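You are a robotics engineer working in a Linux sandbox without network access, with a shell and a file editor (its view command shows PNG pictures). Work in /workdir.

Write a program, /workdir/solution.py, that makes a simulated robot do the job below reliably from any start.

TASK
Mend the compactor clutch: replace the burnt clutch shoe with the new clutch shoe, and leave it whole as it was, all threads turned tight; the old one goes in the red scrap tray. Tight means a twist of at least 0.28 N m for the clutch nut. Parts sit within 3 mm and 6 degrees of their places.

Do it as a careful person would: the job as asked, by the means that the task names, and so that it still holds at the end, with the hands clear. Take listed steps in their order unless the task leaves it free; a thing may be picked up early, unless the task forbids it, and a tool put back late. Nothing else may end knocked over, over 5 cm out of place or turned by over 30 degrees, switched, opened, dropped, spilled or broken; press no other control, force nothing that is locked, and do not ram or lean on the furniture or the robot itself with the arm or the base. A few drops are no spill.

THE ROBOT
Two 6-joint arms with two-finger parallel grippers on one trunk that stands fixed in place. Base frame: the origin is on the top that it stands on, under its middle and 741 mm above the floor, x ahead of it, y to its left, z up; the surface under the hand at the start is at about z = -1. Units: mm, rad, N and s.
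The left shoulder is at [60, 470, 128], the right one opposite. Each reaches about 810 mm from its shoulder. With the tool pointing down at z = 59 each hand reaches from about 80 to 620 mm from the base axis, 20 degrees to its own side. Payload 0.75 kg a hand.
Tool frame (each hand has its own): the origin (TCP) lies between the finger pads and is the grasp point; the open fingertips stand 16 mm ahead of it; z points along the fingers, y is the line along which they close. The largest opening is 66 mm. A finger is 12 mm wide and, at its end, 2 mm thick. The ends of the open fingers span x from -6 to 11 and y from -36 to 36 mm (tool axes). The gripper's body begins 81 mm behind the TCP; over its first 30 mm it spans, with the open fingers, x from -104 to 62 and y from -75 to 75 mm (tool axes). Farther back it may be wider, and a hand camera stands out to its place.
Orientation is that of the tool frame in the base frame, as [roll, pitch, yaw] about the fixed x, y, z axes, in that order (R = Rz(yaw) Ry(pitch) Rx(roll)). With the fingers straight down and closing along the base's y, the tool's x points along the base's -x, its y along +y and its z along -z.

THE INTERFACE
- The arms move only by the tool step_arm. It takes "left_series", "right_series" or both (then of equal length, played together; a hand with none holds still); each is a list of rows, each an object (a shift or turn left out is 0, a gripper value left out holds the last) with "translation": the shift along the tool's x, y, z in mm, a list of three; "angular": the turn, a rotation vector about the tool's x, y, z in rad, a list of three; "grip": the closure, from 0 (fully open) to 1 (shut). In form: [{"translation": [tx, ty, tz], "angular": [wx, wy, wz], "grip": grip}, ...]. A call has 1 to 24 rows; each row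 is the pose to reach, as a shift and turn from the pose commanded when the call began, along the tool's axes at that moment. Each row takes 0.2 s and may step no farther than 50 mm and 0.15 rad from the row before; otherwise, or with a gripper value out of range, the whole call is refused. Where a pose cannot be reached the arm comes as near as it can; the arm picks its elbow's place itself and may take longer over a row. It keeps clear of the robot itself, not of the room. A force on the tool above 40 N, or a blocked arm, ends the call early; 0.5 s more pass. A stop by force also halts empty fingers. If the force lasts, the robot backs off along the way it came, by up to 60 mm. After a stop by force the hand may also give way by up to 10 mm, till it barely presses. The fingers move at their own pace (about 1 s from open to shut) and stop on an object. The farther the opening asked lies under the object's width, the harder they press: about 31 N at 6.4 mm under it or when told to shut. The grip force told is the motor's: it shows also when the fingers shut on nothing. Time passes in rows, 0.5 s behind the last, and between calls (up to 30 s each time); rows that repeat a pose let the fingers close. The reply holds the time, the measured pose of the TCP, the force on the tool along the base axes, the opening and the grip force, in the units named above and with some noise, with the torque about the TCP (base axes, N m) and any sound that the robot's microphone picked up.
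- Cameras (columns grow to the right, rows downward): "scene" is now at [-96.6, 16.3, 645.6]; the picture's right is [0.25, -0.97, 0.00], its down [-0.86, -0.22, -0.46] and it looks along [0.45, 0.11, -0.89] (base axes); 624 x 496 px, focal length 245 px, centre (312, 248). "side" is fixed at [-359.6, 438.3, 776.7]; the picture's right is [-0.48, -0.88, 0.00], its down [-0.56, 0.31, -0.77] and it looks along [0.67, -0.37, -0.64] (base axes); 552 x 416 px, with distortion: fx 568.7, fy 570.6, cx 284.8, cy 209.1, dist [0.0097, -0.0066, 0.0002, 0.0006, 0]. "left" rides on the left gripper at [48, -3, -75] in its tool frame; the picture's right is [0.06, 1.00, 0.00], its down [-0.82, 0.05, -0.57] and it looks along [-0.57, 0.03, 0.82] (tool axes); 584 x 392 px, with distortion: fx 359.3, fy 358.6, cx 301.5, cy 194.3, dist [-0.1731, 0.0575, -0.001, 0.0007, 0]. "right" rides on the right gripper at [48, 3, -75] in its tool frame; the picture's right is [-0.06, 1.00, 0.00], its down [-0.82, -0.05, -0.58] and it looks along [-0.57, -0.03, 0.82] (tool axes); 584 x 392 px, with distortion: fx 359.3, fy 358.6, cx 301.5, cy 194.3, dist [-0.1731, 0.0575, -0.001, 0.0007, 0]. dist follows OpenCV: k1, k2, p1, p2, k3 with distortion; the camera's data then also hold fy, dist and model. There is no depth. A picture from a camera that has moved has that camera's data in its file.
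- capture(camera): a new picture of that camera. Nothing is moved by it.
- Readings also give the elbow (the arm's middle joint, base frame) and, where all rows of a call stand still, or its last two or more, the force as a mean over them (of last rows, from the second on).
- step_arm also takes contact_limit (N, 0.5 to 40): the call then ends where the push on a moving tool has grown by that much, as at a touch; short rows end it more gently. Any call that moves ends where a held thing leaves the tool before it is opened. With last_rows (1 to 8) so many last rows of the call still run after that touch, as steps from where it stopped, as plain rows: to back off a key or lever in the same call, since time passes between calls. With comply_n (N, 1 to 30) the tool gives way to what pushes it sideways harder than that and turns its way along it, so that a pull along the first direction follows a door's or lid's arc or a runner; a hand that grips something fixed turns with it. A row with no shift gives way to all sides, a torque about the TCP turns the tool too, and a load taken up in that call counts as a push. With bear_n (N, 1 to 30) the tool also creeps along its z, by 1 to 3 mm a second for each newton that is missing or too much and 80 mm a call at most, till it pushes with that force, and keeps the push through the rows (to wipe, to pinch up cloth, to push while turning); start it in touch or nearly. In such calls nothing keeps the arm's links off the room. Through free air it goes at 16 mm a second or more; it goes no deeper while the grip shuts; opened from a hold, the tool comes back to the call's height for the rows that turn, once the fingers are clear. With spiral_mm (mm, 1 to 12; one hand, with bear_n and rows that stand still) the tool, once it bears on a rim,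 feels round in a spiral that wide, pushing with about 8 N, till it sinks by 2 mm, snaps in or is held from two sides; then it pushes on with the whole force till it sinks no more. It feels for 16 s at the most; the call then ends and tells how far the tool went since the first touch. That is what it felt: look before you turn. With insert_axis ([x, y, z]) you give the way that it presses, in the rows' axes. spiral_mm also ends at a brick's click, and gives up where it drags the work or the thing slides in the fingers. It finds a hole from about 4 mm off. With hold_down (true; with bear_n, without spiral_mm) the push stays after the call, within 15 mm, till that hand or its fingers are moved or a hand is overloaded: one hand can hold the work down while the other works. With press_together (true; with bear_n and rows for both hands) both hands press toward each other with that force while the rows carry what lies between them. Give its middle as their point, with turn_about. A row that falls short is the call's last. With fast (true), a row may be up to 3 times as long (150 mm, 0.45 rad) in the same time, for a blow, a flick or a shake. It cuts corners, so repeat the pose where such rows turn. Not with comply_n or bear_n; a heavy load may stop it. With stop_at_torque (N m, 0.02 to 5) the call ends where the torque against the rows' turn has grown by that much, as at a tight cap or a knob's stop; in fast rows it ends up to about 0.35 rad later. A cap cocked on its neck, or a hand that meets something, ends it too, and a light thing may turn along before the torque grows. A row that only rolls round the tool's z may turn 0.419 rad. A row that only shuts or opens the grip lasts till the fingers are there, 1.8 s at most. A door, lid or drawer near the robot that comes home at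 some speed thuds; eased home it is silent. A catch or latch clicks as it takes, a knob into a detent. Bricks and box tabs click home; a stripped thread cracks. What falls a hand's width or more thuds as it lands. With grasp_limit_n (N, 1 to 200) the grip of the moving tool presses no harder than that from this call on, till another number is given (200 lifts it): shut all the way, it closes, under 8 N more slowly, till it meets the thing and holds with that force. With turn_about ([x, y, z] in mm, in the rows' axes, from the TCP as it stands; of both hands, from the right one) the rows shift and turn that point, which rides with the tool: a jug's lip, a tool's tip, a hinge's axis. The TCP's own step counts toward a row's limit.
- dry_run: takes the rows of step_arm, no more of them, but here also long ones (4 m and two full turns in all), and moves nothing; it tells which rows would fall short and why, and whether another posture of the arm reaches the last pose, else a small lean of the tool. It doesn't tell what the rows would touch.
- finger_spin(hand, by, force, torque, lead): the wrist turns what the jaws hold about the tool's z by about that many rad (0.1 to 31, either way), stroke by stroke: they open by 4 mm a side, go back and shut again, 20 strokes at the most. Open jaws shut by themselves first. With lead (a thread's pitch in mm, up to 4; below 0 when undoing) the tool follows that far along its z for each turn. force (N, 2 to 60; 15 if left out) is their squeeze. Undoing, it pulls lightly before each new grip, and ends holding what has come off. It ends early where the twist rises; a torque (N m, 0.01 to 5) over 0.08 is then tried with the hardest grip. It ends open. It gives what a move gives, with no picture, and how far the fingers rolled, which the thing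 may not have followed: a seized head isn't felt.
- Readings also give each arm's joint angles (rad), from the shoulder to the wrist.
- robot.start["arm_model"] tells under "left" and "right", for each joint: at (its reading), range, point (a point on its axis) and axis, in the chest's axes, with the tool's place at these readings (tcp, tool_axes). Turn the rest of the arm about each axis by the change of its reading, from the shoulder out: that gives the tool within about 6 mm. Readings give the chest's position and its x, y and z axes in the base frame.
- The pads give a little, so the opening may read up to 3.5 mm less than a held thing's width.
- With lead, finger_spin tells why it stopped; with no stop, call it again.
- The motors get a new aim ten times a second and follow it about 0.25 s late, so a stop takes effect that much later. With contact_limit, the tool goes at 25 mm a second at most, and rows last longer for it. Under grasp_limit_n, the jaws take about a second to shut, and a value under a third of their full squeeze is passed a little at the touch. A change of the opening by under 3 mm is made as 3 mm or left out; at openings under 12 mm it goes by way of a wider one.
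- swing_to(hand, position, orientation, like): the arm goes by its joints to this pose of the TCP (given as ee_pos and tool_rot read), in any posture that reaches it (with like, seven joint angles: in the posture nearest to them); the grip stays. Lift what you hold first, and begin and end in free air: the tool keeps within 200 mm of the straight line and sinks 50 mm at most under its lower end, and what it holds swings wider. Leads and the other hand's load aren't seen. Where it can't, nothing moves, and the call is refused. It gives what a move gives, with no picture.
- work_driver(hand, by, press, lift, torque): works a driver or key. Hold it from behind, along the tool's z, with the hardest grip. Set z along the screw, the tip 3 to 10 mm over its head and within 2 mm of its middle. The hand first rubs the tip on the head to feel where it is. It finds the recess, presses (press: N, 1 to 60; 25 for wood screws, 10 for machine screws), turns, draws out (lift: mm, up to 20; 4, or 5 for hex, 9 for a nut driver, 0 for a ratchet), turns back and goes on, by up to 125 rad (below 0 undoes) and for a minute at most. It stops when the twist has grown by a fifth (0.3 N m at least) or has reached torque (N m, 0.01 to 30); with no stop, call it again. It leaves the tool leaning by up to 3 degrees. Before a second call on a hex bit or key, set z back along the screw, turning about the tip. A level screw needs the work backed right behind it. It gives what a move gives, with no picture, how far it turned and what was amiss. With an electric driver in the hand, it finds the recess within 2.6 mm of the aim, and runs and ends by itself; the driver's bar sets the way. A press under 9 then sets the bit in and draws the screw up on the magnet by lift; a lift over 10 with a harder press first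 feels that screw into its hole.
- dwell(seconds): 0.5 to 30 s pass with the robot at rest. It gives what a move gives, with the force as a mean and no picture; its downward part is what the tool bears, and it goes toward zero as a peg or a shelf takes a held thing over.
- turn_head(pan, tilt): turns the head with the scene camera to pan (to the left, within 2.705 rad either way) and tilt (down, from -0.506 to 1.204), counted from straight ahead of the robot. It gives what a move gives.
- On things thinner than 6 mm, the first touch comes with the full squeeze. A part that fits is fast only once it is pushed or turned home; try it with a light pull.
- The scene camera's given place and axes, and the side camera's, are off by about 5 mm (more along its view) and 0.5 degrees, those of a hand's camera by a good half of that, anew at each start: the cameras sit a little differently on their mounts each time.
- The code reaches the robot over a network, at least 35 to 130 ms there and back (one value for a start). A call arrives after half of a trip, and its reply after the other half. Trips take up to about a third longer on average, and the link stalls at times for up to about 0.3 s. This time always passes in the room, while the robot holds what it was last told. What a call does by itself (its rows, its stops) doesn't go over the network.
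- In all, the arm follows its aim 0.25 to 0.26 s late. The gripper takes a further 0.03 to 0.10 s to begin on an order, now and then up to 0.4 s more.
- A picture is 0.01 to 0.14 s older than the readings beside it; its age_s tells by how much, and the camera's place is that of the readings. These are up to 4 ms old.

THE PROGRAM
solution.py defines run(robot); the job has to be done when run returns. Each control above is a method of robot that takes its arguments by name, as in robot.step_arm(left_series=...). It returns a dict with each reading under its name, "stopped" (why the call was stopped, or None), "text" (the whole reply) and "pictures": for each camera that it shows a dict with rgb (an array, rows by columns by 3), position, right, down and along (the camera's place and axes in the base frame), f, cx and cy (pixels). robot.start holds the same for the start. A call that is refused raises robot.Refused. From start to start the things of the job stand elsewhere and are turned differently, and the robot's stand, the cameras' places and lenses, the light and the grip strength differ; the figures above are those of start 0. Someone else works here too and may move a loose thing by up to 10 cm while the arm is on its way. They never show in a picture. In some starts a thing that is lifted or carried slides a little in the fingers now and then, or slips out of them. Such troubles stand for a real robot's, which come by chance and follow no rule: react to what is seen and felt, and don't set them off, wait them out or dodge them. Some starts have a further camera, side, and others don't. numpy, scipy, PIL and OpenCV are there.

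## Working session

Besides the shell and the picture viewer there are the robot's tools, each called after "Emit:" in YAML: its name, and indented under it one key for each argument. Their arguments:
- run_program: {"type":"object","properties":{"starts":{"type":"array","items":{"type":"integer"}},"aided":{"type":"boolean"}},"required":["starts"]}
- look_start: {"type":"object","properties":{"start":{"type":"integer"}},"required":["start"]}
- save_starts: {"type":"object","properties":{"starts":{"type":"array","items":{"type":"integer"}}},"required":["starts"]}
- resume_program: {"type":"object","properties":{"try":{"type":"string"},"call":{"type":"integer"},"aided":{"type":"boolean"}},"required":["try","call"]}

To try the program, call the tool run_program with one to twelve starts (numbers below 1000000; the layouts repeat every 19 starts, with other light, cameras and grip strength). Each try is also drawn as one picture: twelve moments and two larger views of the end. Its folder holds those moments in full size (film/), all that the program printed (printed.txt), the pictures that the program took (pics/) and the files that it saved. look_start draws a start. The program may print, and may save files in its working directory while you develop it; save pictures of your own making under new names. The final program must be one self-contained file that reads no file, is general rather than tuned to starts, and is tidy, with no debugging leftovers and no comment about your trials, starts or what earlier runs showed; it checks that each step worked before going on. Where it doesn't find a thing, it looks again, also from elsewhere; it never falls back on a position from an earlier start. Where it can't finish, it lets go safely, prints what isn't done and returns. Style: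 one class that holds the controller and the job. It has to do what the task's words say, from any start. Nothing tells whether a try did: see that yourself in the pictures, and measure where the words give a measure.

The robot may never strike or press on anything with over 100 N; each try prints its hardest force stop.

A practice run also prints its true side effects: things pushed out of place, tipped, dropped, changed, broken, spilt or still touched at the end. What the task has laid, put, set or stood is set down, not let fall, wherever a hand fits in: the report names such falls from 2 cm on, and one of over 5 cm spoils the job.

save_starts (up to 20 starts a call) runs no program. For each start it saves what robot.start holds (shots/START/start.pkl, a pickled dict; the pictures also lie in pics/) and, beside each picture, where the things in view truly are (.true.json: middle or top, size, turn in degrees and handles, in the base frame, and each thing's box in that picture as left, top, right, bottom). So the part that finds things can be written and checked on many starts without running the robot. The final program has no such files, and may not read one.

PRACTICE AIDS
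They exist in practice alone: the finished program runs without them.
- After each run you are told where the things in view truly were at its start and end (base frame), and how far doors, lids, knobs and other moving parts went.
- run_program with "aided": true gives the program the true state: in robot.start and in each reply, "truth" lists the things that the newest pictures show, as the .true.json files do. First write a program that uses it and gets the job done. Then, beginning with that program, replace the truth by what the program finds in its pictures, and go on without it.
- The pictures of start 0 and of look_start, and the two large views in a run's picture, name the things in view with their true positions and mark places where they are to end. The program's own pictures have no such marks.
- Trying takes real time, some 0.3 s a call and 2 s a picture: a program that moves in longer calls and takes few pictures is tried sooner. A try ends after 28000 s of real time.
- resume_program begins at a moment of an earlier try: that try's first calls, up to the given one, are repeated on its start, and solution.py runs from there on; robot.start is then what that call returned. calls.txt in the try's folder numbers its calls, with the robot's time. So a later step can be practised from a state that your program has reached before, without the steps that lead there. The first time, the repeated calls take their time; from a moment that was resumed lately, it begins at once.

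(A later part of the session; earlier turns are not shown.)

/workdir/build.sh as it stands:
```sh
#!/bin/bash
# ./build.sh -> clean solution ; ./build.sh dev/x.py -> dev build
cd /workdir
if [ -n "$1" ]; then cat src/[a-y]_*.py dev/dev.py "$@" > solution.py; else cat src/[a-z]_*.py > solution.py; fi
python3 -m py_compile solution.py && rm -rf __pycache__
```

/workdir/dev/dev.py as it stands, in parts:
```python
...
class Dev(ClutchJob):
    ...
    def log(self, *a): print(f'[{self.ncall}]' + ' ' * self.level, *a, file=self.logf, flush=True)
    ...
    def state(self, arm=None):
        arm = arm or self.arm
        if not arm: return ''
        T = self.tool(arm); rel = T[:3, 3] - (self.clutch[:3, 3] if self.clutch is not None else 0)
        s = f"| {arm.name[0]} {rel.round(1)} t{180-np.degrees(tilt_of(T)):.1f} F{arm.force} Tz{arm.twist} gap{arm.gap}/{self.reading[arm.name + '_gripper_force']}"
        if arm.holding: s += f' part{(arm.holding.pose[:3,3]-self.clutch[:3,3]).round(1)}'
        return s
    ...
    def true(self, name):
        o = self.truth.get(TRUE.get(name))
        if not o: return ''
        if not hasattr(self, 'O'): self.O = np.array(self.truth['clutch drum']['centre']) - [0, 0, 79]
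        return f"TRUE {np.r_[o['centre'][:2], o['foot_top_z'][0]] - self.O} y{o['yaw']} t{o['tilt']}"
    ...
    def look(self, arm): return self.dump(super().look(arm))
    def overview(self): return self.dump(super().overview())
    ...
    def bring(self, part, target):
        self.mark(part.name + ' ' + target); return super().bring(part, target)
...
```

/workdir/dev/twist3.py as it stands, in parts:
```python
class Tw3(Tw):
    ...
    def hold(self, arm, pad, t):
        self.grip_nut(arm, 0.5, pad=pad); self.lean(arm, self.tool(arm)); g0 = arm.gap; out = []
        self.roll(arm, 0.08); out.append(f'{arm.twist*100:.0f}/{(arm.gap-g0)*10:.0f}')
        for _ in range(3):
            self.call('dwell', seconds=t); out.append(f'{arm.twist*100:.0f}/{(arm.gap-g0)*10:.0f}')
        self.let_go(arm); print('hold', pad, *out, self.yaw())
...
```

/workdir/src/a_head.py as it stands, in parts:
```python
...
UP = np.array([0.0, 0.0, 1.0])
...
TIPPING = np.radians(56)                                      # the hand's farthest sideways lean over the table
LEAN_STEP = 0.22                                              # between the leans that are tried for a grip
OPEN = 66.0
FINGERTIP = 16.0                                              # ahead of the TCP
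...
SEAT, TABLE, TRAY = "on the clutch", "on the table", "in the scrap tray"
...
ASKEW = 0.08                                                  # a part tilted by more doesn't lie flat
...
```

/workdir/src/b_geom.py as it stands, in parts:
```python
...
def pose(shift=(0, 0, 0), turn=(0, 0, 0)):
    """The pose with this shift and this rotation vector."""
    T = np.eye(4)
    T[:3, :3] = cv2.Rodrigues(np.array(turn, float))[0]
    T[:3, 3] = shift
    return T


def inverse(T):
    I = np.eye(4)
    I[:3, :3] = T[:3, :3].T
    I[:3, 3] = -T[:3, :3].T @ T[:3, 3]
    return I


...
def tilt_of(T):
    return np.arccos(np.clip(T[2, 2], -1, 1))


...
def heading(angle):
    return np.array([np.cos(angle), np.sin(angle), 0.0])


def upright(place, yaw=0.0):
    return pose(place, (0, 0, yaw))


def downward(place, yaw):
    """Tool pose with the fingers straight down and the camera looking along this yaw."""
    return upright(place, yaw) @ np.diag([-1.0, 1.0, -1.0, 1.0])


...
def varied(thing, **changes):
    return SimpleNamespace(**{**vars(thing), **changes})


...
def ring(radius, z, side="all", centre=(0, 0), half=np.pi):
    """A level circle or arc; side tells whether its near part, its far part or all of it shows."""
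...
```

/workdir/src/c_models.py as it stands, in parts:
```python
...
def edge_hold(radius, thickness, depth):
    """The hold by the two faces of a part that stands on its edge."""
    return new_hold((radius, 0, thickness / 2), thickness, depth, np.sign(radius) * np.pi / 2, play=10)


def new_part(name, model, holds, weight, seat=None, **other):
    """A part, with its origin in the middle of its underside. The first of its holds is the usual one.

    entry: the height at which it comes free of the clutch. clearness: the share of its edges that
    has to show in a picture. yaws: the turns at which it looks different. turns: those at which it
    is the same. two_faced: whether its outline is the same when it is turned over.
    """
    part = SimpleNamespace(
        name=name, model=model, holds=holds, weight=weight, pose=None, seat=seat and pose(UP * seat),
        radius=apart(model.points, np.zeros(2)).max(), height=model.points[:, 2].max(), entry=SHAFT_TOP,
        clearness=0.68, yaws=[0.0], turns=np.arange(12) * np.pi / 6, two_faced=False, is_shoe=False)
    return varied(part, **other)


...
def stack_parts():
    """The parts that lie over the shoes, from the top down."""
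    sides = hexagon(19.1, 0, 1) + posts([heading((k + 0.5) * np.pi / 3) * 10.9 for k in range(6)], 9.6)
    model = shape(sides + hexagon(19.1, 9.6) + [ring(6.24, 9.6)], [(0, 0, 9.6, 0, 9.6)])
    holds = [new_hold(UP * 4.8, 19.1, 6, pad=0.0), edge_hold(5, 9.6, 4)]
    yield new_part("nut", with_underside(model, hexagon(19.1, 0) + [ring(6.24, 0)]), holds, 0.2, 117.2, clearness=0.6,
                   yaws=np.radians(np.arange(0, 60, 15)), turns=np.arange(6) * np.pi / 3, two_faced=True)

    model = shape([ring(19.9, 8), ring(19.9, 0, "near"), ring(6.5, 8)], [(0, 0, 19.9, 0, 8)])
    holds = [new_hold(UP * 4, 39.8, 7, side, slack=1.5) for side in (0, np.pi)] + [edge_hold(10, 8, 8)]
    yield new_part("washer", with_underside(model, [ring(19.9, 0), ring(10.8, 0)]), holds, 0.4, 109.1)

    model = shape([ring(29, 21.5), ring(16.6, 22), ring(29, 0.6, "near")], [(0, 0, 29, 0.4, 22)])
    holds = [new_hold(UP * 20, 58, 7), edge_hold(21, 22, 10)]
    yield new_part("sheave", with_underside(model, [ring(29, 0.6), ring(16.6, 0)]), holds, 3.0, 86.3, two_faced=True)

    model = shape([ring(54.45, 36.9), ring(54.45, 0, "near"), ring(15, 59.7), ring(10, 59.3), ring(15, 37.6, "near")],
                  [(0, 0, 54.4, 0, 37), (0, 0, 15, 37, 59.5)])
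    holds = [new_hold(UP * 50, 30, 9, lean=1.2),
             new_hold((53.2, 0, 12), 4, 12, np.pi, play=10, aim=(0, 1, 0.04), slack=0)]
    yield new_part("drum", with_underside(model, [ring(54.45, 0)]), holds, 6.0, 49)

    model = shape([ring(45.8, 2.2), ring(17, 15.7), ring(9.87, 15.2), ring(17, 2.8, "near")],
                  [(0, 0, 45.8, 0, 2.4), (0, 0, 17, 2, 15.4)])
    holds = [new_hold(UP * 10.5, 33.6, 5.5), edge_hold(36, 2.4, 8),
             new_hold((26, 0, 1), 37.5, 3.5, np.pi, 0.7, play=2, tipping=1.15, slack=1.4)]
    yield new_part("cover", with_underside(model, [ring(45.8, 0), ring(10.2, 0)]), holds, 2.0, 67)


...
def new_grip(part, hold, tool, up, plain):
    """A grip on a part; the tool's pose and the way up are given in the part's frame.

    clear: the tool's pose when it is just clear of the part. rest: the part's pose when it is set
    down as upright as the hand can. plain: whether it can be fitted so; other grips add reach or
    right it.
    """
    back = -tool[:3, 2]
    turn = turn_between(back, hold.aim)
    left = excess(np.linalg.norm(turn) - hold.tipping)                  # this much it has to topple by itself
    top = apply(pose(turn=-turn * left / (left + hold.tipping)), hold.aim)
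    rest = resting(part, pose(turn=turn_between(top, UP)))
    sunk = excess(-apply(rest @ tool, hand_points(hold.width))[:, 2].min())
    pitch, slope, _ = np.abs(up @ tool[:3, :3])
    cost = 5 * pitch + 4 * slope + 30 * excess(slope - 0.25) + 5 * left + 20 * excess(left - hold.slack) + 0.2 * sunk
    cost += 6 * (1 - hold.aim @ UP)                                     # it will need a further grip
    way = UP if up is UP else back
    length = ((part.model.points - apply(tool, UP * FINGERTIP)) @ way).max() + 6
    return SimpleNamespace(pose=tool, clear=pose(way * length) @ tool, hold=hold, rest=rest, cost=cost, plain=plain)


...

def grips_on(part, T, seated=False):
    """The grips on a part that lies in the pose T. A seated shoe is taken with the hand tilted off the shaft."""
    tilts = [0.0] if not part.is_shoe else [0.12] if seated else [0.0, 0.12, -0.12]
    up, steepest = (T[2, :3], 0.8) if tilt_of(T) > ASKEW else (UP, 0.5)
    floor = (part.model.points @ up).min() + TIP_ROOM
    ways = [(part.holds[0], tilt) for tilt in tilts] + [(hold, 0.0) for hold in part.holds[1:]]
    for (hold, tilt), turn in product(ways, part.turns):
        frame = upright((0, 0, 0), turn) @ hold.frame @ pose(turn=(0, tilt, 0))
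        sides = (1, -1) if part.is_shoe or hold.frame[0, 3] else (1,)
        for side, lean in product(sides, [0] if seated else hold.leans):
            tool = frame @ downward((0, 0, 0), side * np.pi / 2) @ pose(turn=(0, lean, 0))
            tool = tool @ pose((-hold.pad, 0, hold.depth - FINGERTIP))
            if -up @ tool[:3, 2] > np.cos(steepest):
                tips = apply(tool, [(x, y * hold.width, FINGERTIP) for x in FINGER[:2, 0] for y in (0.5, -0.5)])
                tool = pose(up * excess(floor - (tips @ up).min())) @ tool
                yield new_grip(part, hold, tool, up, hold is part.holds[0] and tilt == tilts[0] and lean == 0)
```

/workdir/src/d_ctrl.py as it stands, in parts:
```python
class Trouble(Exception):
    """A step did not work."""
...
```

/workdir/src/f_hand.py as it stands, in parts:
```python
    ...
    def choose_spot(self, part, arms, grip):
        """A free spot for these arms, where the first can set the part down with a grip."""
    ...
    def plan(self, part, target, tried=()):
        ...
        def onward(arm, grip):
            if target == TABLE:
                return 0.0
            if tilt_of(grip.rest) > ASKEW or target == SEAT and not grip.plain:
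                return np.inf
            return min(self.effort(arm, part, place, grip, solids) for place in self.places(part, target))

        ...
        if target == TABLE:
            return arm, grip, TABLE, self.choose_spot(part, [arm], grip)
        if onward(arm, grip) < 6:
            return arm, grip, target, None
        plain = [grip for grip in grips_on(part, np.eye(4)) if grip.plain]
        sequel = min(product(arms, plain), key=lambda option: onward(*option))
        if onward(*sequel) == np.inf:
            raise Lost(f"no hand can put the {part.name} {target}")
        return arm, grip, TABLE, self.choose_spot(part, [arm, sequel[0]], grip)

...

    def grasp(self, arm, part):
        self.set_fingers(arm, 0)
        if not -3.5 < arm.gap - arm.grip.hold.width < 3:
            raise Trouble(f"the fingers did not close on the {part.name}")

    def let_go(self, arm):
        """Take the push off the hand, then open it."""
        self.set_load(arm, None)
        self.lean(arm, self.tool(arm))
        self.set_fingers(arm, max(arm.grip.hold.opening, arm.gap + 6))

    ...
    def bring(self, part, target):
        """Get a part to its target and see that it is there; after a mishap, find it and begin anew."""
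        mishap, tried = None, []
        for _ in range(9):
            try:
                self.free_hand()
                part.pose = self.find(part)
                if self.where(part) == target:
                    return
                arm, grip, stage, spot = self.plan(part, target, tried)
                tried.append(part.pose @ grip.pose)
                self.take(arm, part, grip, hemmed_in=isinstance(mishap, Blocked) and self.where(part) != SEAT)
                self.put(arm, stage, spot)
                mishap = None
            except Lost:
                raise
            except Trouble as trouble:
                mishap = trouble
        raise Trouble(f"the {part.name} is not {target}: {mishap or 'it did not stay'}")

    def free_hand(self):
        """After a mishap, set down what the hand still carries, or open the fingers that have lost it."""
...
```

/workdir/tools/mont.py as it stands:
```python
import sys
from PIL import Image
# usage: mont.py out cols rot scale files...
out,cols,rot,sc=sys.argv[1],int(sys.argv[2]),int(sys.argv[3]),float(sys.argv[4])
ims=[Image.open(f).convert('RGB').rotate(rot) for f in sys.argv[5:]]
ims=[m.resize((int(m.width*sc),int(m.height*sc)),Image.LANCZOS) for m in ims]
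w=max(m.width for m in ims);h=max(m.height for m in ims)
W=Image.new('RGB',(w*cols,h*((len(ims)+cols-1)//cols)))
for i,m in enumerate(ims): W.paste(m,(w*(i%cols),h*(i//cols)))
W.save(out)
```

View /workdir/view/a.png

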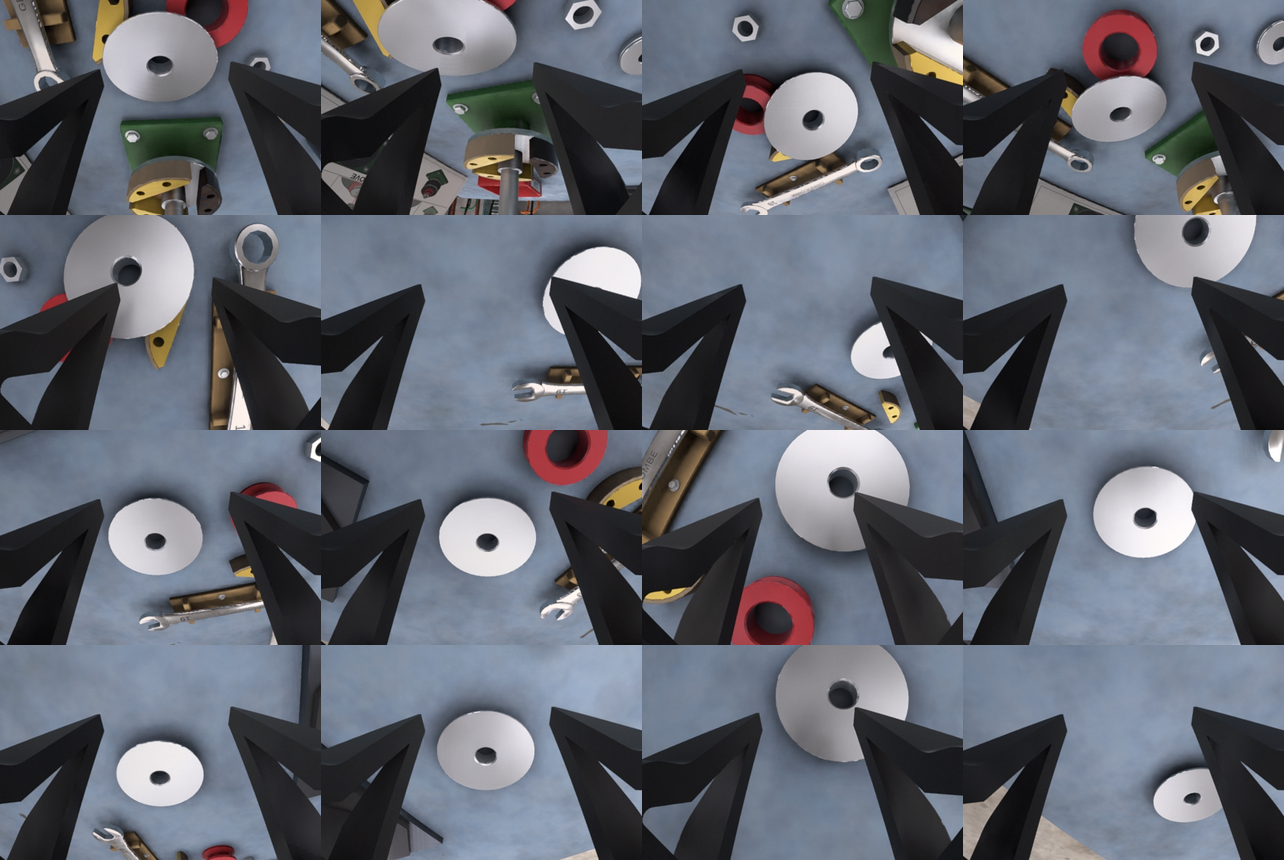

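```bash
cd /workdir && P=runs/053_start144/pics; python3 tools/mont.py view/a.png 5 0 0.42 $P/262_right.png $P/269_right.png $P/296_right.png $P/302_right.png $P/480_right.png $P/484_right.png $P/486_right.png $P/490_right.png $P/515_right.png $P/520_right.png $P/522_right.png $P/526_right.png $P/545_right.png $P/549_right.png $P/551_right.png $P/555_right.png $P/577_right.png $P/581_right.png $P/584_right.png $P/588_right.png; sed -n 236,262p runs/053_start144/calls.txt | tr '\n' ';';echo; sed -n 420,578p runs/053_start144/calls.txt | awk '{printf "%s:%s%s ", $1,$2,($4=="capture"?"C":"")}'; cat dev/flip.py dev/dev.py dev/full.py dev/juggle.py
```

```text
236 388.0 s step_arm;237 389.5 s step_arm;238 390.9 s step_arm;239 392.3 s step_arm;240 393.7 s step_arm;241 395.1 s step_arm;242 396.5 s step_arm;243 397.9 s step_arm;244 399.3 s step_arm;245 400.7 s step_arm;246 402.1 s step_arm;247 403.6 s step_arm;248 405.0 s step_arm;249 406.6 s step_arm;250 408.3 s step_arm;251 409.7 s step_arm;252 411.5 s step_arm;253 413.4 s step_arm;254 415.6 s step_arm;255 418.6 s step_arm;256 420.0 s step_arm;257 420.1 s capture;258 424.4 s step_arm;259 424.5 s capture;260 429.2 s step_arm;261 429.3 s capture;262 432.8 s step_arm;
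420:700.4 421:701.8 422:702.9 423:703.9 424:705.7 425:708.8 426:714.1 427:716.3 428:717.7 429:719.4 430:719.5C 431:721.4 432:725.0 433:725.1C 434:729.1 435:730.9 436:731.0C 437:736.1 438:736.2C 439:739.0 440:739.1C 441:743.0 442:743.2C 443:744.4C 444:746.2 445:751.4 446:751.5C 447:752.6 448:753.6 449:754.6 450:755.6 451:756.6 452:757.6 453:758.6 454:759.6 455:760.6 456:761.6 457:762.6 458:763.6 459:764.6 460:765.6 461:766.7 462:768.5 463:769.9 464:771.3 465:772.4 466:773.4 467:775.4 468:777.3 469:781.5 470:783.1 471:783.2C 472:787.0 473:787.1C 474:790.6 475:790.7C 476:794.5 477:794.6C 478:796.0C 479:797.9 480:801.8 481:801.9C 482:802.9 483:804.0 484:805.0 485:806.0 486:807.1 487:808.1 488:809.1 489:810.1 490:811.1 491:812.1 492:813.1 493:814.7 494:816.1 495:817.3 496:819.1 497:821.0 498:826.3 499:827.9 500:828.0C 501:832.6 502:832.7C 503:836.5 504:836.6C 505:840.4 506:840.5C 507:841.9C 508:843.7 509:847.1 510:847.2C 511:848.3 512:849.3 513:850.3 514:851.3 515:852.4 516:853.4 517:854.5 518:855.5 519:856.5 520:857.5 521:858.5 522:859.5 523:860.5 524:862.1 525:863.5 526:864.0 527:865.0 528:866.8 529:868.7 530:873.7 531:875.3 532:875.4C 533:878.9 534:879.0C 535:883.8 536:883.9C 537:889.9 538:890.9 539:891.0C 540:892.2C 541:893.9 542:898.3 543:898.4C 544:899.5 545:900.5 546:901.5 547:902.5 548:903.5 549:904.5 550:905.5 551:906.5 552:907.5 553:908.5 554:909.5 555:910.5 556:911.5 557:912.5 558:913.5 559:914.5 560:916.1 561:917.5 562:919.0 563:920.4 564:922.4 565:927.6 566:931.0 567:932.8 568:934.3 569:935.7 570:937.1 571:938.5 572:939.9 573:941.3 574:942.9 575:947.3 576:950.0 577:955.2 578:958.6 class Flipper(Dev):
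    """Upsets parts on purpose and has them righted."""
    def upset(self, part, tilt):
        holds = part.holds
        part.holds = [varied(holds[0], aim=-UP, tipping=1.25)] + holds[1:]
        try:
            part.pose = self.find(part); solids = self.solids(part)
            G = [g for g in grips_on(part, part.pose) if g.hold is part.holds[0]]
            if part.is_shoe:
                G = [g for g in G if g.plain]
                for g in G: g.rest = resting(part, pose(turn=(0, self.rng.choice([-1.25, 1.25]), 0)))
            else: G = [g for g in G if tilt_of(g.rest) > 1.6]
            arm, g = min(product(self.arms, G), key=lambda o: self.effort(o[0], part, part.pose, o[1], solids) + o[1].cost)
            spot = self.choose_spot(part, [arm], g); self.take(arm, part, g)
            place = min(self.places(part, TABLE, spot), key=lambda p: self.effort(arm, part, raised(p, 25), g, solids))
            T = raised(place, 12) @ inverse(arm.held)
            T = raised(T, excess(self.table + 6 - apply(T, hand_points(OPEN))[:, 2].min()))
            self.travel(arm, T); self.set_load(arm, None); self.set_fingers(arm, OPEN)
            self.move(arm, self.tool(arm) @ pose((0, 0, -45)))
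        except Trouble as e: self.log('TROUBLE upset', e)
        part.holds = holds
    def find(self, part):
        n = self.ncall; T = super().find(part)
        self.log('FOUND', part.name, 'calls', self.ncall - n, (middle_of(part, T) - self.clutch[:3, 3]).round(), 't%.0f' % np.degrees(tilt_of(T)))
        return T
    def steps(self):
        self.rng = np.random.default_rng(int(time.time() * 1000) % 2 ** 31)
        for name, f in super().steps():
            yield name, f
            part = self.fresh if name == 'find the clutch' else ([p for p in self.stack if name == 'take off the ' + p.name] + [None])[0]
            for k in range(ROUNDS if part else 0):
                yield 'u', lambda part=part: (self.log('UPSET', part.name), self.upset(part, 0), self.bring(part, TABLE))
ROUNDS = 2
def run(robot):
    t=time.time(); j=Flipper(robot); j.run(); j.log('END real %.0f cpu %.0f'%(time.time()-t,time.process_time()))


import pickle, os, time, traceback, sys
np.set_printoptions(precision=2, suppress=True, linewidth=200)
STD = ('time', 'left_', 'right_', 'left joints', 'right joints', 'chest', 'head')
TRUE = dict(nut='clutch nut', washer='cup washer', sheave='belt sheave', drum='clutch drum', cover='shoe cover')
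TRUE.update({'new shoe': 'clutch shoe', 'burnt shoe': 'burnt clutch shoe'})
def fmt(x):
    if isinstance(x, SimpleNamespace): return getattr(x, 'name', 0) or (f'grip(w{x.hold.width} back{-x.pose[:3,2].round(2)} rest{np.degrees(tilt_of(x.rest)):.0f} c{x.cost:.1f})' if hasattr(x, 'hold') else 'ns')
    if isinstance(x, np.ndarray) and x.shape == (4, 4): return f'<{x[:3,3].round(1)} y{np.degrees(yaw_of(x)):.0f} t{np.degrees(tilt_of(x)):.1f}>'
    if isinstance(x, (tuple, list)): return '(' + ' '.join(fmt(y) for y in x) + ')'
    if isinstance(x, float): return f'{x:.2f}'
    return str(x)
class Dev(ClutchJob):
    def __init__(self, robot):
        self.ncall = 0; self.nshow = 0; self.truth = {}; self.level = 0
        self.logf = open('log.txt', 'w'); os.makedirs('v', exist_ok=True); os.makedirs('p', exist_ok=True)
        outer = self
        class Spy:
            Refused = robot.Refused; start = robot.start
            def __getattr__(s, name):
                def f(**k):
                    r = getattr(robot, name)(**k); outer.ncall += 1; outer.spy(name, k, r); return r
                return f
        for o in robot.start.get('truth') or []: self.truth[o['name']] = o
        self.setup(Spy())
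    def setup(self, robot): ClutchJob.__init__(self, robot)
    def log(self, *a): print(f'[{self.ncall}]' + ' ' * self.level, *a, file=self.logf, flush=True)
    def spy(self, name, k, r):
        for o in r.get('truth') or []:
            if o['name'] != 'clutch shoe' or not any(s.pose is not None and apart(np.array(o['centre']), s.pose[:3, 3]) < 25 for s in self.sound): self.truth[o['name']] = o
        ex = [l for l in r['text'].split('\n') if not l.startswith(STD) and l != 'taken']
        if ex: self.log('!!', name, *ex)
        if name == 'capture': self.lastpic = r['pictures'][k['camera']]
        elif getattr(self, 'arm', None):
            F = np.array(r[self.arm.name + '_contact_force'])
            if np.linalg.norm(F) > 18: self.log('!! force', F)
    def state(self, arm=None):
        arm = arm or self.arm
        if not arm: return ''
        T = self.tool(arm); rel = T[:3, 3] - (self.clutch[:3, 3] if self.clutch is not None else 0)
        s = f"| {arm.name[0]} {rel.round(1)} t{180-np.degrees(tilt_of(T)):.1f} F{arm.force} Tz{arm.twist} gap{arm.gap}/{self.reading[arm.name + '_gripper_force']}"
        if arm.holding: s += f' part{(arm.holding.pose[:3,3]-self.clutch[:3,3]).round(1)}'
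        return s
    def best_fit(self, view, model, guesses, *a, **k):
        fit = super().best_fit(view, model, guesses, *a, **k)
        fr = sys._getframe(1); name = getattr(fr.f_locals.get('part'), 'name', fr.f_code.co_name).replace(' ', '_')
        self.nshow += 1
        if 'search' in [sys._getframe(n).f_code.co_name for n in (2, 3)]: return fit
        return self.show(view, model, fit, name)
    def search(self, view, part, *a):
        fits = super().search(view, part, *a)
        if fits: self.nshow += 1; self.show(view, part.model, fits[0], part.name.replace(' ', '_') + (':any' if a[2:] and a[2] else ':up'))
        else: self.log('see none')
        return fits
    def show(self, view, model, fit, name):
        P, uv, n = outline(view, model, fit.seen); k = in_sight(view, uv)
        im = np.ascontiguousarray(self.lastpic['rgb'][..., ::-1]).astype(np.uint8)
        im = cv2.resize(im, None, fx=1.5, fy=1.5, interpolation=cv2.INTER_CUBIC)
        for u in uv[k]: cv2.circle(im, tuple(np.round(((u + .5) * 1.5 - .5) * 16).astype(int)), 12, (0, 255, 0), -1, cv2.LINE_AA, 4)
        im = np.ascontiguousarray(im[::-1, ::-1])
        cv2.putText(im, f'{self.ncall} {name} {fit.support:.2f}', (5, 28), 0, 1, (255, 255, 255), 2)
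        cv2.imwrite(f'v/{self.ncall:04d}_{self.nshow:03d}_{name}.jpg', im, [cv2.IMWRITE_JPEG_QUALITY, 80])
        T = view.camera @ fit.seen
        self.log('see', name, 'sup %.2f n %d' % (fit.support, fit.count), (T[:3, 3] - self.clutch[:3, 3]).round(1), 'y%.1f t%.1f' % (np.degrees(yaw_of(T)), np.degrees(tilt_of(T))))
        return fit
    def true(self, name):
        o = self.truth.get(TRUE.get(name))
        if not o: return ''
        if not hasattr(self, 'O'): self.O = np.array(self.truth['clutch drum']['centre']) - [0, 0, 79]
        return f"TRUE {np.r_[o['centre'][:2], o['foot_top_z'][0]] - self.O} y{o['yaw']} t{o['tilt']}"
    def dump(self, view):
        d = {k: v for k, v in vars(view).items() if k not in ('smooth', 'clear', 'field')}
        d['png'] = cv2.imencode('.jpg', np.asarray(self.lastpic['rgb'], np.uint8)[..., ::-1], [cv2.IMWRITE_JPEG_QUALITY, 97, cv2.IMWRITE_JPEG_SAMPLING_FACTOR, cv2.IMWRITE_JPEG_SAMPLING_FACTOR_444])[1]
        d.update(clutch=self.clutch, tray=self.tray, poses=[p.pose for p in self.parts], seats=[p.seat for p in self.parts], truth=dict(self.truth))
        if self.arm and hasattr(view, 'q'): d.update(mount=self.arm.mount, gap=self.arm.gap)
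        pickle.dump(d, open(f'p/{self.ncall:04d}.pkl', 'wb')); return view
    def look(self, arm): return self.dump(super().look(arm))
    def overview(self): return self.dump(super().overview())
    def fit_arms(self):
        super().fit_arms(); self.log('cal', fmt(self.clutch), np.degrees(self.arm.offset), self.arm.mount[:3, 3])
    def check_held(self, arm):
        b = arm.held; r = super().check_held(arm); d = inverse(b) @ arm.held
        self.log('held', arm.held[:3, 3], 't%.1f' % (180-np.degrees(tilt_of(arm.held))), 'change', arm.held[:3, 3] - b[:3, 3], np.degrees(turn_of(d)), r); return r
    def follow(self, arm, poses, free=True):
        q0 = arm.q; lag = arm.lag.copy(); a0 = backward(arm, arm.aim, arm.q)
        super().follow(arm, poses, free)
        pickle.dump(dict(call=self.ncall, arm=arm.name, q0=q0, q=arm.q, a0=a0, aim=backward(arm, arm.aim, arm.q), goal=self.joints_for(arm, poses[-1], arm.q), lag=lag, n=len(poses), free=free,
                         F=arm.force, w=arm.holding.weight if arm.holding else 0, err=twist_of(self.tool(arm))[:3] - poses[-1][:3, 3], by=sys._getframe(1).f_code.co_name), open('p/trace.bin', 'ab'))
    def mark(self, name):
        d = {k: v for k, v in self.__dict__.items() if k not in ('robot', 'logf', 'lastpic')}
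        d['reading'] = {k: v for k, v in self.reading.items() if k != 'pictures'}
        pickle.dump(d, open(f'p/state_{self.ncall}.pkl', 'wb')); self.log('MARK', name, 't=%.0f' % self.reading['time'])
    def bring(self, part, target):
        self.mark(part.name + ' ' + target); return super().bring(part, target)
def trace(name, before=False):
    f = getattr(Dev, name)
    def g(self, *a, **k):
        head = f"{name} {' '.join(fmt(x) for x in a if not any(x is y for y in self.arms))}"
        if before: self.log('>', head)
        self.level += 1; n = self.ncall
        try: r = f(self, *a, **k)
        except Trouble as e:
            self.level -= 1
            if not hasattr(e, 'told'): e.told = 1; self.log('TROUBLE in', name, e, self.state())
            raise
        self.level -= 1
        if name == 'settle': head = 'settle x%d miss %.2f' % (self.ncall - n, self.miss(*a[:2]))
        if name == 'slide': head = 'slide to %s' % fmt(a[2:])
        if not before: self.log(head, '->', fmt(r), self.state())
        return r
    setattr(Dev, name, g)
for n in 'survey find take put insert unscrew start_thread run_down pull_tight calibrate find_burnt_shoe'.split(): trace(n, True)
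for n in 'plan where slide grasp let_go settle turn_nut find_tray spot_new_shoe strays travel'.split(): trace(n)
class Resumed(Dev):
    def __init__(self, robot, path):
        self.path = path; Dev.__init__(self, robot)
    def setup(self, robot):
        self.__dict__.update(pickle.load(open(self.path, 'rb'))); self.robot = robot
def run(robot):
    t=time.time(); j=Dev(robot); j.run(); j.log('END real %.0f cpu %.0f'%(time.time()-t,time.process_time()))
class Clumsy(Dev):
    """Drops parts on purpose during carries (test of the recovery)."""
    def setup(self, robot):
        super().setup(robot)
        self.rng = np.random.default_rng(int(time.time() * 1000) % 2 ** 31); self.budget = 0; self.true('drum')
    def bring(self, part, target):
        self.budget = 0 if part is self.nut and self.threaded and target == SEAT else DROPS
        return super().bring(part, target)
    def find(self, part):
        n = self.ncall
        try: part.pose = super().find(part); return part.pose
        finally:
            if getattr(self, 'dropped', 0) or self.ncall - n > 6 or tilt_of(part.pose) > 0.08:
                self.truth.pop(TRUE[part.name], 0); k = self.ncall - n; self.overview(); o = self.truth.get(TRUE[part.name])
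                m = middle_of(part, part.pose) - self.clutch[:3, 3]
                self.log('FOUND', part.name, 'calls', k, m.round(), 't%.0f' % np.degrees(tilt_of(part.pose)), *(['true t%d' % o['tilt'], 'err %.1f' % np.linalg.norm(m + self.O - o['centre'])] if o else []))
            self.dropped = 0
    def glide(self, arm, poses, **o):
        names = [sys._getframe(k).f_code.co_name for k in (1, 2, 3)]
        if arm.holding and self.budget and 'carry' in names and tilt_of(arm.grip.rest) < 0.1 and (names[0] == 'travel' or self.rng.random() < 0.35):
            self.budget -= 1; self.dropped = 1
            k = self.rng.integers(1, len(poses) + 1)
            T = poses[k - 1] @ pose(turn=np.r_[self.rng.normal(0, SKEW, 2), 0])
            try: super().glide(arm, poses[:k - 1] + [T])
            except Trouble: pass
            part = arm.holding
            if part:
                self.log('DROP', part.name, self.state()); self.set_load(arm, None)
                self.set_fingers(arm, min(OPEN, arm.grip.hold.width + 8)); self.set_fingers(arm, 0)
            raise Trouble('dropped on purpose')
        super().glide(arm, poses, **o)
DROPS, SKEW = 1, 0.1
def run(robot):
    t=time.time(); j=Clumsy(robot); j.run(); j.log('END real %.0f cpu %.0f'%(time.time()-t,time.process_time()))
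```

View /workdir/view/a.png

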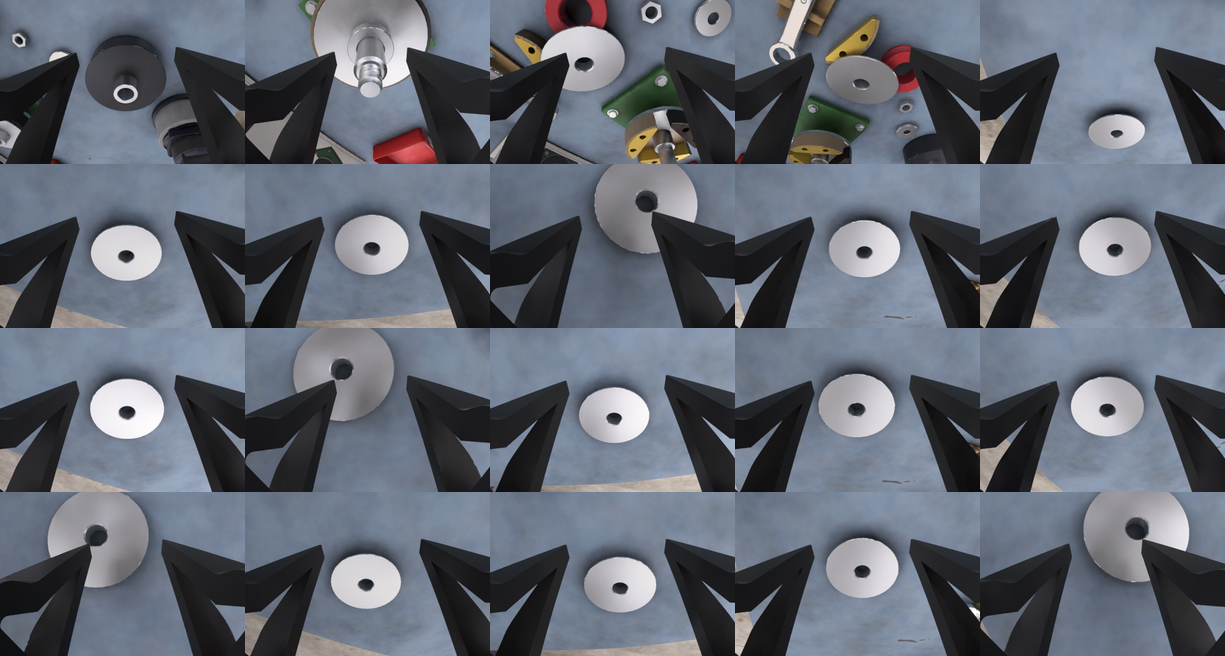

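```bash
cd /workdir && python3 - <<'E'
import re
def sub(f,a,b):
    s=open(f).read(); assert s.count(a)==1,(f,a,s.count(a)); open(f,'w').write(s.replace(a,b))
import glob
def where(a):
    fs=[f for f in glob.glob('src/*.py') if a in open(f).read()]; assert len(fs)==1,(a,fs); return fs[0]
def S(a,b): sub(where(a),a,b)
S('''LEAN_STEP = 0.22 ''','''SCOOP = np.radians(40)                                        # slant of the fingers against a level rim
LEAN_STEP = 0.22 ''')
S('''    clear: the tool's pose when it is just clear of the part. rest: the part's pose when it is set
    down as upright as the hand can. plain: whether it can be fitted so; other grips add reach or
    right it.
''','''    clear: the tool's pose when it is just clear of the part. rest: the part's pose when it is set
    down as upright as the hand can. plain: whether it can be fitted so; other grips add reach or
    right it. lifted: the grip that it becomes if the part swings in the fingers.
''')
S('''    return SimpleNamespace(pose=tool, clear=pose(way * length) @ tool, hold=hold, rest=rest, cost=cost, plain=plain)
''','''    return SimpleNamespace(pose=tool, clear=pose(way * length) @ tool, hold=hold, rest=rest, cost=cost, plain=plain,
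                           lifted=None)
''')
S('''def grips_on(part, T, seated=False):
''','''def tool_at(hold, turn, side, tilt=0.0, lean=0.0):
    """The tool's pose in the part's frame for a hold."""
    frame = upright((0, 0, 0), turn) @ hold.frame @ pose(turn=(0, tilt, 0)) @ downward((0, 0, 0), side * np.pi / 2)
    return frame @ pose(turn=(0, lean, 0)) @ pose((-hold.pad, 0, hold.depth - FINGERTIP))


def scoops(part, up):
    """The grips on a disc that lies on its boss: one finger goes aslant under the rim, and the lift sets it square."""
    for turn, side in product(part.turns, (1, -1)):
        lifted = new_grip(part, part.rim, tool_at(part.rim, turn, side), heading(turn), False)
        grip = new_grip(part, varied(part.rim, width=14), tool_at(part.rim, turn, side, SCOOP), up, False)
        yield varied(grip, clear=grip.pose @ pose(UP * -22), cost=lifted.cost, lifted=lifted)


def grips_on(part, T, seated=False):
''')
S('''        frame = upright((0, 0, 0), turn) @ hold.frame @ pose(turn=(0, tilt, 0))
        sides =''','''        sides =''')
S('''            tool = frame @ downward((0, 0, 0), side * np.pi / 2) @ pose(turn=(0, lean, 0))
            tool = tool @ pose((-hold.pad, 0, hold.depth - FINGERTIP))
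''','''            tool = tool_at(hold, turn, side, tilt, lean)
''')
S('''hold is part.holds[0] and tilt == tilts[0] and lean == 0)
''','''hold is part.holds[0] and tilt == tilts[0] and lean == 0)
    if part.rim and tilt_of(T) > np.pi - ASKEW:
        yield from scoops(part, up)
''')
S('''    is the same. two_faced: whether its outline is the same when it is turned over.
''','''    is the same. two_faced: whether its outline is the same when it is turned over. rim: the hold
    by a rim that stands off the table then.
''')
S('''two_faced=False, is_shoe=False)''','''two_faced=False, is_shoe=False, rim=None)''')
S('''ring(10.2, 0)]), holds, 2.0, 67)''','''ring(10.2, 0)]), holds, 2.0, 67,
                   rim=edge_hold(38, 2.4, 6))''')
S('''        if target == TABLE:
            return arm, grip, TABLE, self.choose_spot(part, [arm], grip)''','''        if target == TABLE:
            return arm, grip, TABLE, self.choose_spot(part, [arm], grip.lifted or grip)''')
S('''self.choose_spot(part, [arm, sequel[0]], grip)''','''self.choose_spot(part, [arm, sequel[0]], grip.lifted or grip)''')
S('''        if not -3.5 < arm.gap - arm.grip.hold.width < 3:
            raise Trouble(f"the fingers did not close on the {part.name}")
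''','''        taken, arm.grip = arm.grip, arm.grip.lifted or arm.grip
        if not arm.grip.hold.width - 3.5 < arm.gap < taken.hold.width + 3:
            raise Trouble(f"the fingers did not close on the {part.name}")
        part.pose = part.pose @ taken.pose @ inverse(arm.grip.pose)
''')
S('''        for _ in range(9):
            try:
                self.free_hand()
                part.pose = self.find(part)
                if self.where(part) == target:
                    return
''','''        for tries_left in range(16, -1, -1):
            try:
                self.free_hand()
                part.pose = self.find(part)
                if self.where(part) == target:
                    return
                if not tries_left:
                    break
''')
E
sed -e "s/part = self.fresh if name == 'find the clutch' else (\[p for p in self.stack if/part = ([p for p in self.stack[-1:] if/" -e 's/^ROUNDS = 2/ROUNDS = 4/' dev/flip.py > dev/flipc.py
python3 - <<'E'
s=open('/workdir/dev/flipc.py').read()
s=s.replace("self.bring(part, TABLE))\n","self.bring(part, TABLE))\n            if part: return\n")
s=s.replace("    def find(self, part):","""    def grasp(self, arm, part):
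        sc = arm.grip.lifted
        if sc: self.look(arm); self.log('PIC before', self.ncall)
        try: super().grasp(arm, part)
        finally:
            if sc: self.look(arm); self.log('PIC shut', self.ncall, self.true('cover'))
    def leave(self, arm, part, place):
        if part.name == 'cover' and tilt_of(place) > 0.1: self.look(arm); self.overview(); self.log('PIC leave', self.ncall - 1, self.true('cover'), self.state(), 't%.0f' % np.degrees(tilt_of(part.pose)))
        super().leave(arm, part, place)
    def find(self, part):""")
open('/workdir/dev/flipc.py','w').write(s)
E
tail -14 dev/flipc.py; ./build.sh dev/flipc.py; awk 'length>120' src/*.py
```

```text
        n = self.ncall; T = super().find(part)
        self.log('FOUND', part.name, 'calls', self.ncall - n, (middle_of(part, T) - self.clutch[:3, 3]).round(), 't%.0f' % np.degrees(tilt_of(T)))
        return T
    def steps(self):
        self.rng = np.random.default_rng(int(time.time() * 1000) % 2 ** 31)
        for name, f in super().steps():
            yield name, f
            part = ([p for p in self.stack[-1:] if name == 'take off the ' + p.name] + [None])[0]
            for k in range(ROUNDS if part else 0):
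                yield 'u', lambda part=part: (self.log('UPSET', part.name), self.upset(part, 0), self.bring(part, TABLE))
            if part: return
ROUNDS = 4
def run(robot):
    t=time.time(); j=Flipper(robot); j.run(); j.log('END real %.0f cpu %.0f'%(time.time()-t,time.process_time()))
```

Emit:
run_program:
  starts: [11,0,6,14]
  aided: true

```text
start 11: the program ran to its end; ended at 1094 s after 616 calls; force stops 0; side effects: none; picture: runs/054_start11/film.png
truly, at the start (base frame, mm): clutch shoe middle [354.0, -232.0, 0.0], turned 166.0 degrees; clutch drum middle [310.0, -66.0, 69.0], turned -89.0 degrees; belt sheave middle [310.0, -66.0, 87.0], turned -89.0 degrees; cup washer middle [310.0, -66.0, 103.0], turned -89.0 degrees; clutch nut middle [310.0, -66.0, 115.0], turned -139.0 degrees; red scrap tray top [382.0, 236.0, -6.0], turned -85.0 degrees; spanner middle [420.0, -288.0, 9.0], turned -88.0 degrees; scrap tray middle [382.0, 236.0, 8.0], turned -85.0 degrees; leaflet middle [606.0, 15.0, 123.0], turned -88.0 degrees
truly, at the end (base frame, mm): clutch shoe middle [354.0, -232.0, 0.0], turned 166.0 degrees; clutch shoe middle [330.0, -98.0, 46.0], turned -59.0 degrees; clutch shoe middle [328.0, -32.0, 46.0], turned 61.0 degrees; shoe cover middle [52.0, -171.0, -2.0], turned -143.0 degrees; clutch drum middle [277.0, -313.0, 20.0], turned -120.0 degrees; belt sheave middle [154.0, -150.0, 1.0], turned -90.0 degrees; cup washer middle [287.0, -216.0, -6.0], turned -120.0 degrees; clutch nut middle [214.0, -183.0, -5.0], turned 31.0 degrees; burnt clutch shoe middle [271.0, -66.0, 46.0], turned -179.0 degrees; red scrap tray top [382.0, 236.0, -6.0], turned -85.0 degrees; spanner middle [420.0, -288.0,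 9.0], turned -88.0 degrees; scrap tray middle [382.0, 236.0, 8.0], turned -85.0 degrees

start 0: the program ran to its end; ended at 960 s after 529 calls; force stops 0; side effects: none; picture: runs/054_start0/film.png
truly, at the start (base frame, mm): clutch shoe middle [263.0, -234.0, 9.0], turned 38.0 degrees; clutch drum middle [315.0, 45.0, 78.0], turned -76.0 degrees; belt sheave middle [315.0, 45.0, 96.0], turned -76.0 degrees; cup washer middle [315.0, 45.0, 112.0], turned -76.0 degrees; clutch nut middle [315.0, 45.0, 122.0], turned 52.0 degrees; red scrap tray top [319.0, 356.0, 3.0], turned -72.0 degrees; scrap tray middle [319.0, 356.0, 17.0], turned -72.0 degrees; spanner middle [473.0, -147.0, 18.0], turned -75.0 degrees; leaflet middle [620.0, 23.0, 132.0], turned -70.0 degrees
truly, at the end (base frame, mm): clutch shoe middle [263.0, -234.0, 9.0], turned 38.0 degrees; clutch shoe middle [342.0, 18.0, 55.0], turned -46.0 degrees; clutch shoe middle [326.0, 82.0, 55.0], turned 74.0 degrees; shoe cover middle [55.0, 164.0, 7.0], turned -142.0 degrees; clutch drum middle [215.0, 307.0, 29.0], turned -92.0 degrees; belt sheave middle [223.0, 67.0, 10.0], turned -120.0 degrees; cup washer middle [336.0, 194.0, 3.0], turned -59.0 degrees; clutch nut middle [245.0, 177.0, 4.0], turned -150.0 degrees; burnt clutch shoe middle [278.0, 36.0, 55.0], turned -166.0 degrees; red scrap tray top [320.0, 356.0, 3.0], turned -71.0 degrees; scrap tray middle [320.0, 356.0, 17.0], turned -71.0 degrees; spanner middle [473.0, -147.0, 18.0], turned -75.0 degrees

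start 6: the program ran to its end; ended at 1066 s after 586 calls; force stops 0; side effects: none; picture: runs/054_start6/film.png
truly, at the start (base frame, mm): clutch shoe middle [210.0, -254.0, 1.0], turned -20.0 degrees; clutch drum middle [266.0, -21.0, 70.0], turned -78.0 degrees; belt sheave middle [266.0, -21.0, 88.0], turned -78.0 degrees; cup washer middle [266.0, -21.0, 104.0], turned -78.0 degrees; clutch nut middle [266.0, -21.0, 116.0], turned -133.0 degrees; red scrap tray top [279.0, 290.0, -5.0], turned -74.0 degrees; spanner middle [417.0, -218.0, 10.0], turned -77.0 degrees; leaflet middle [560.0, -9.0, 123.0], turned -73.0 degrees; scrap tray middle [279.0, 290.0, 8.0], turned -74.0 degrees
truly, at the end (base frame, mm): clutch shoe middle [210.0, -254.0, 1.0], turned -20.0 degrees; clutch shoe middle [292.0, -49.0, 47.0], turned -48.0 degrees; clutch shoe middle [278.0, 16.0, 47.0], turned 72.0 degrees; shoe cover middle [8.0, -183.0, -1.0], turned -82.0 degrees; clutch drum middle [317.0, -264.0, 21.0], turned -119.0 degrees; belt sheave middle [193.0, -78.0, 2.0], turned -94.0 degrees; cup washer middle [291.0, -168.0, -5.0], turned -120.0 degrees; clutch nut middle [183.0, -139.0, -4.0], turned 21.0 degrees; burnt clutch shoe middle [228.0, -29.0, 47.0], turned -168.0 degrees; red scrap tray top [279.0, 290.0, -5.0], turned -74.0 degrees; scrap tray middle [279.0, 290.0, 8.0], turned -74.0 degrees; spanner middle [417.0, -218.0, 10.0], turned -77.0 degrees

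start 14: the program ran to its end; ended at 1164 s after 634 calls; force stops 0; side effects: none; picture: runs/054_start14/film.png
truly, at the start (base frame, mm): clutch shoe middle [95.0, 37.0, 4.0], turned -110.0 degrees; clutch drum middle [252.0, 99.0, 73.0], turned -75.0 degrees; belt sheave middle [252.0, 99.0, 91.0], turned -75.0 degrees; cup washer middle [252.0, 99.0, 107.0], turned -75.0 degrees; clutch nut middle [252.0, 99.0, 116.0], turned -75.0 degrees; red scrap tray top [254.0, 410.0, -2.0], turned -71.0 degrees; scrap tray middle [254.0, 410.0, 11.0], turned -71.0 degrees; leaflet middle [533.0, 162.0, 127.0], turned -76.0 degrees
truly, at the end (base frame, mm): clutch shoe middle [95.0, 37.0, 4.0], turned -110.0 degrees; clutch shoe middle [279.0, 72.0, 50.0], turned -45.0 degrees; clutch shoe middle [262.0, 136.0, 50.0], turned 75.0 degrees; shoe cover middle [307.0, 599.0, 2.0], turned 148.0 degrees; clutch drum middle [36.0, 177.0, 24.0], turned -89.0 degrees; belt sheave middle [244.0, 256.0, 5.0], turned -59.0 degrees; cup washer middle [173.0, 228.0, -2.0], turned -62.0 degrees; clutch nut middle [116.0, 159.0, -1.0], turned 31.0 degrees; burnt clutch shoe middle [214.0, 89.0, 50.0], turned -165.0 degrees; red scrap tray top [254.0, 410.0, -2.0], turned -71.0 degrees; scrap tray middle [254.0, 410.0, 11.0], turned -71.0 degrees; leaflet middle [533.0, 162.0, 127.0], turned -76.0 degrees
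```

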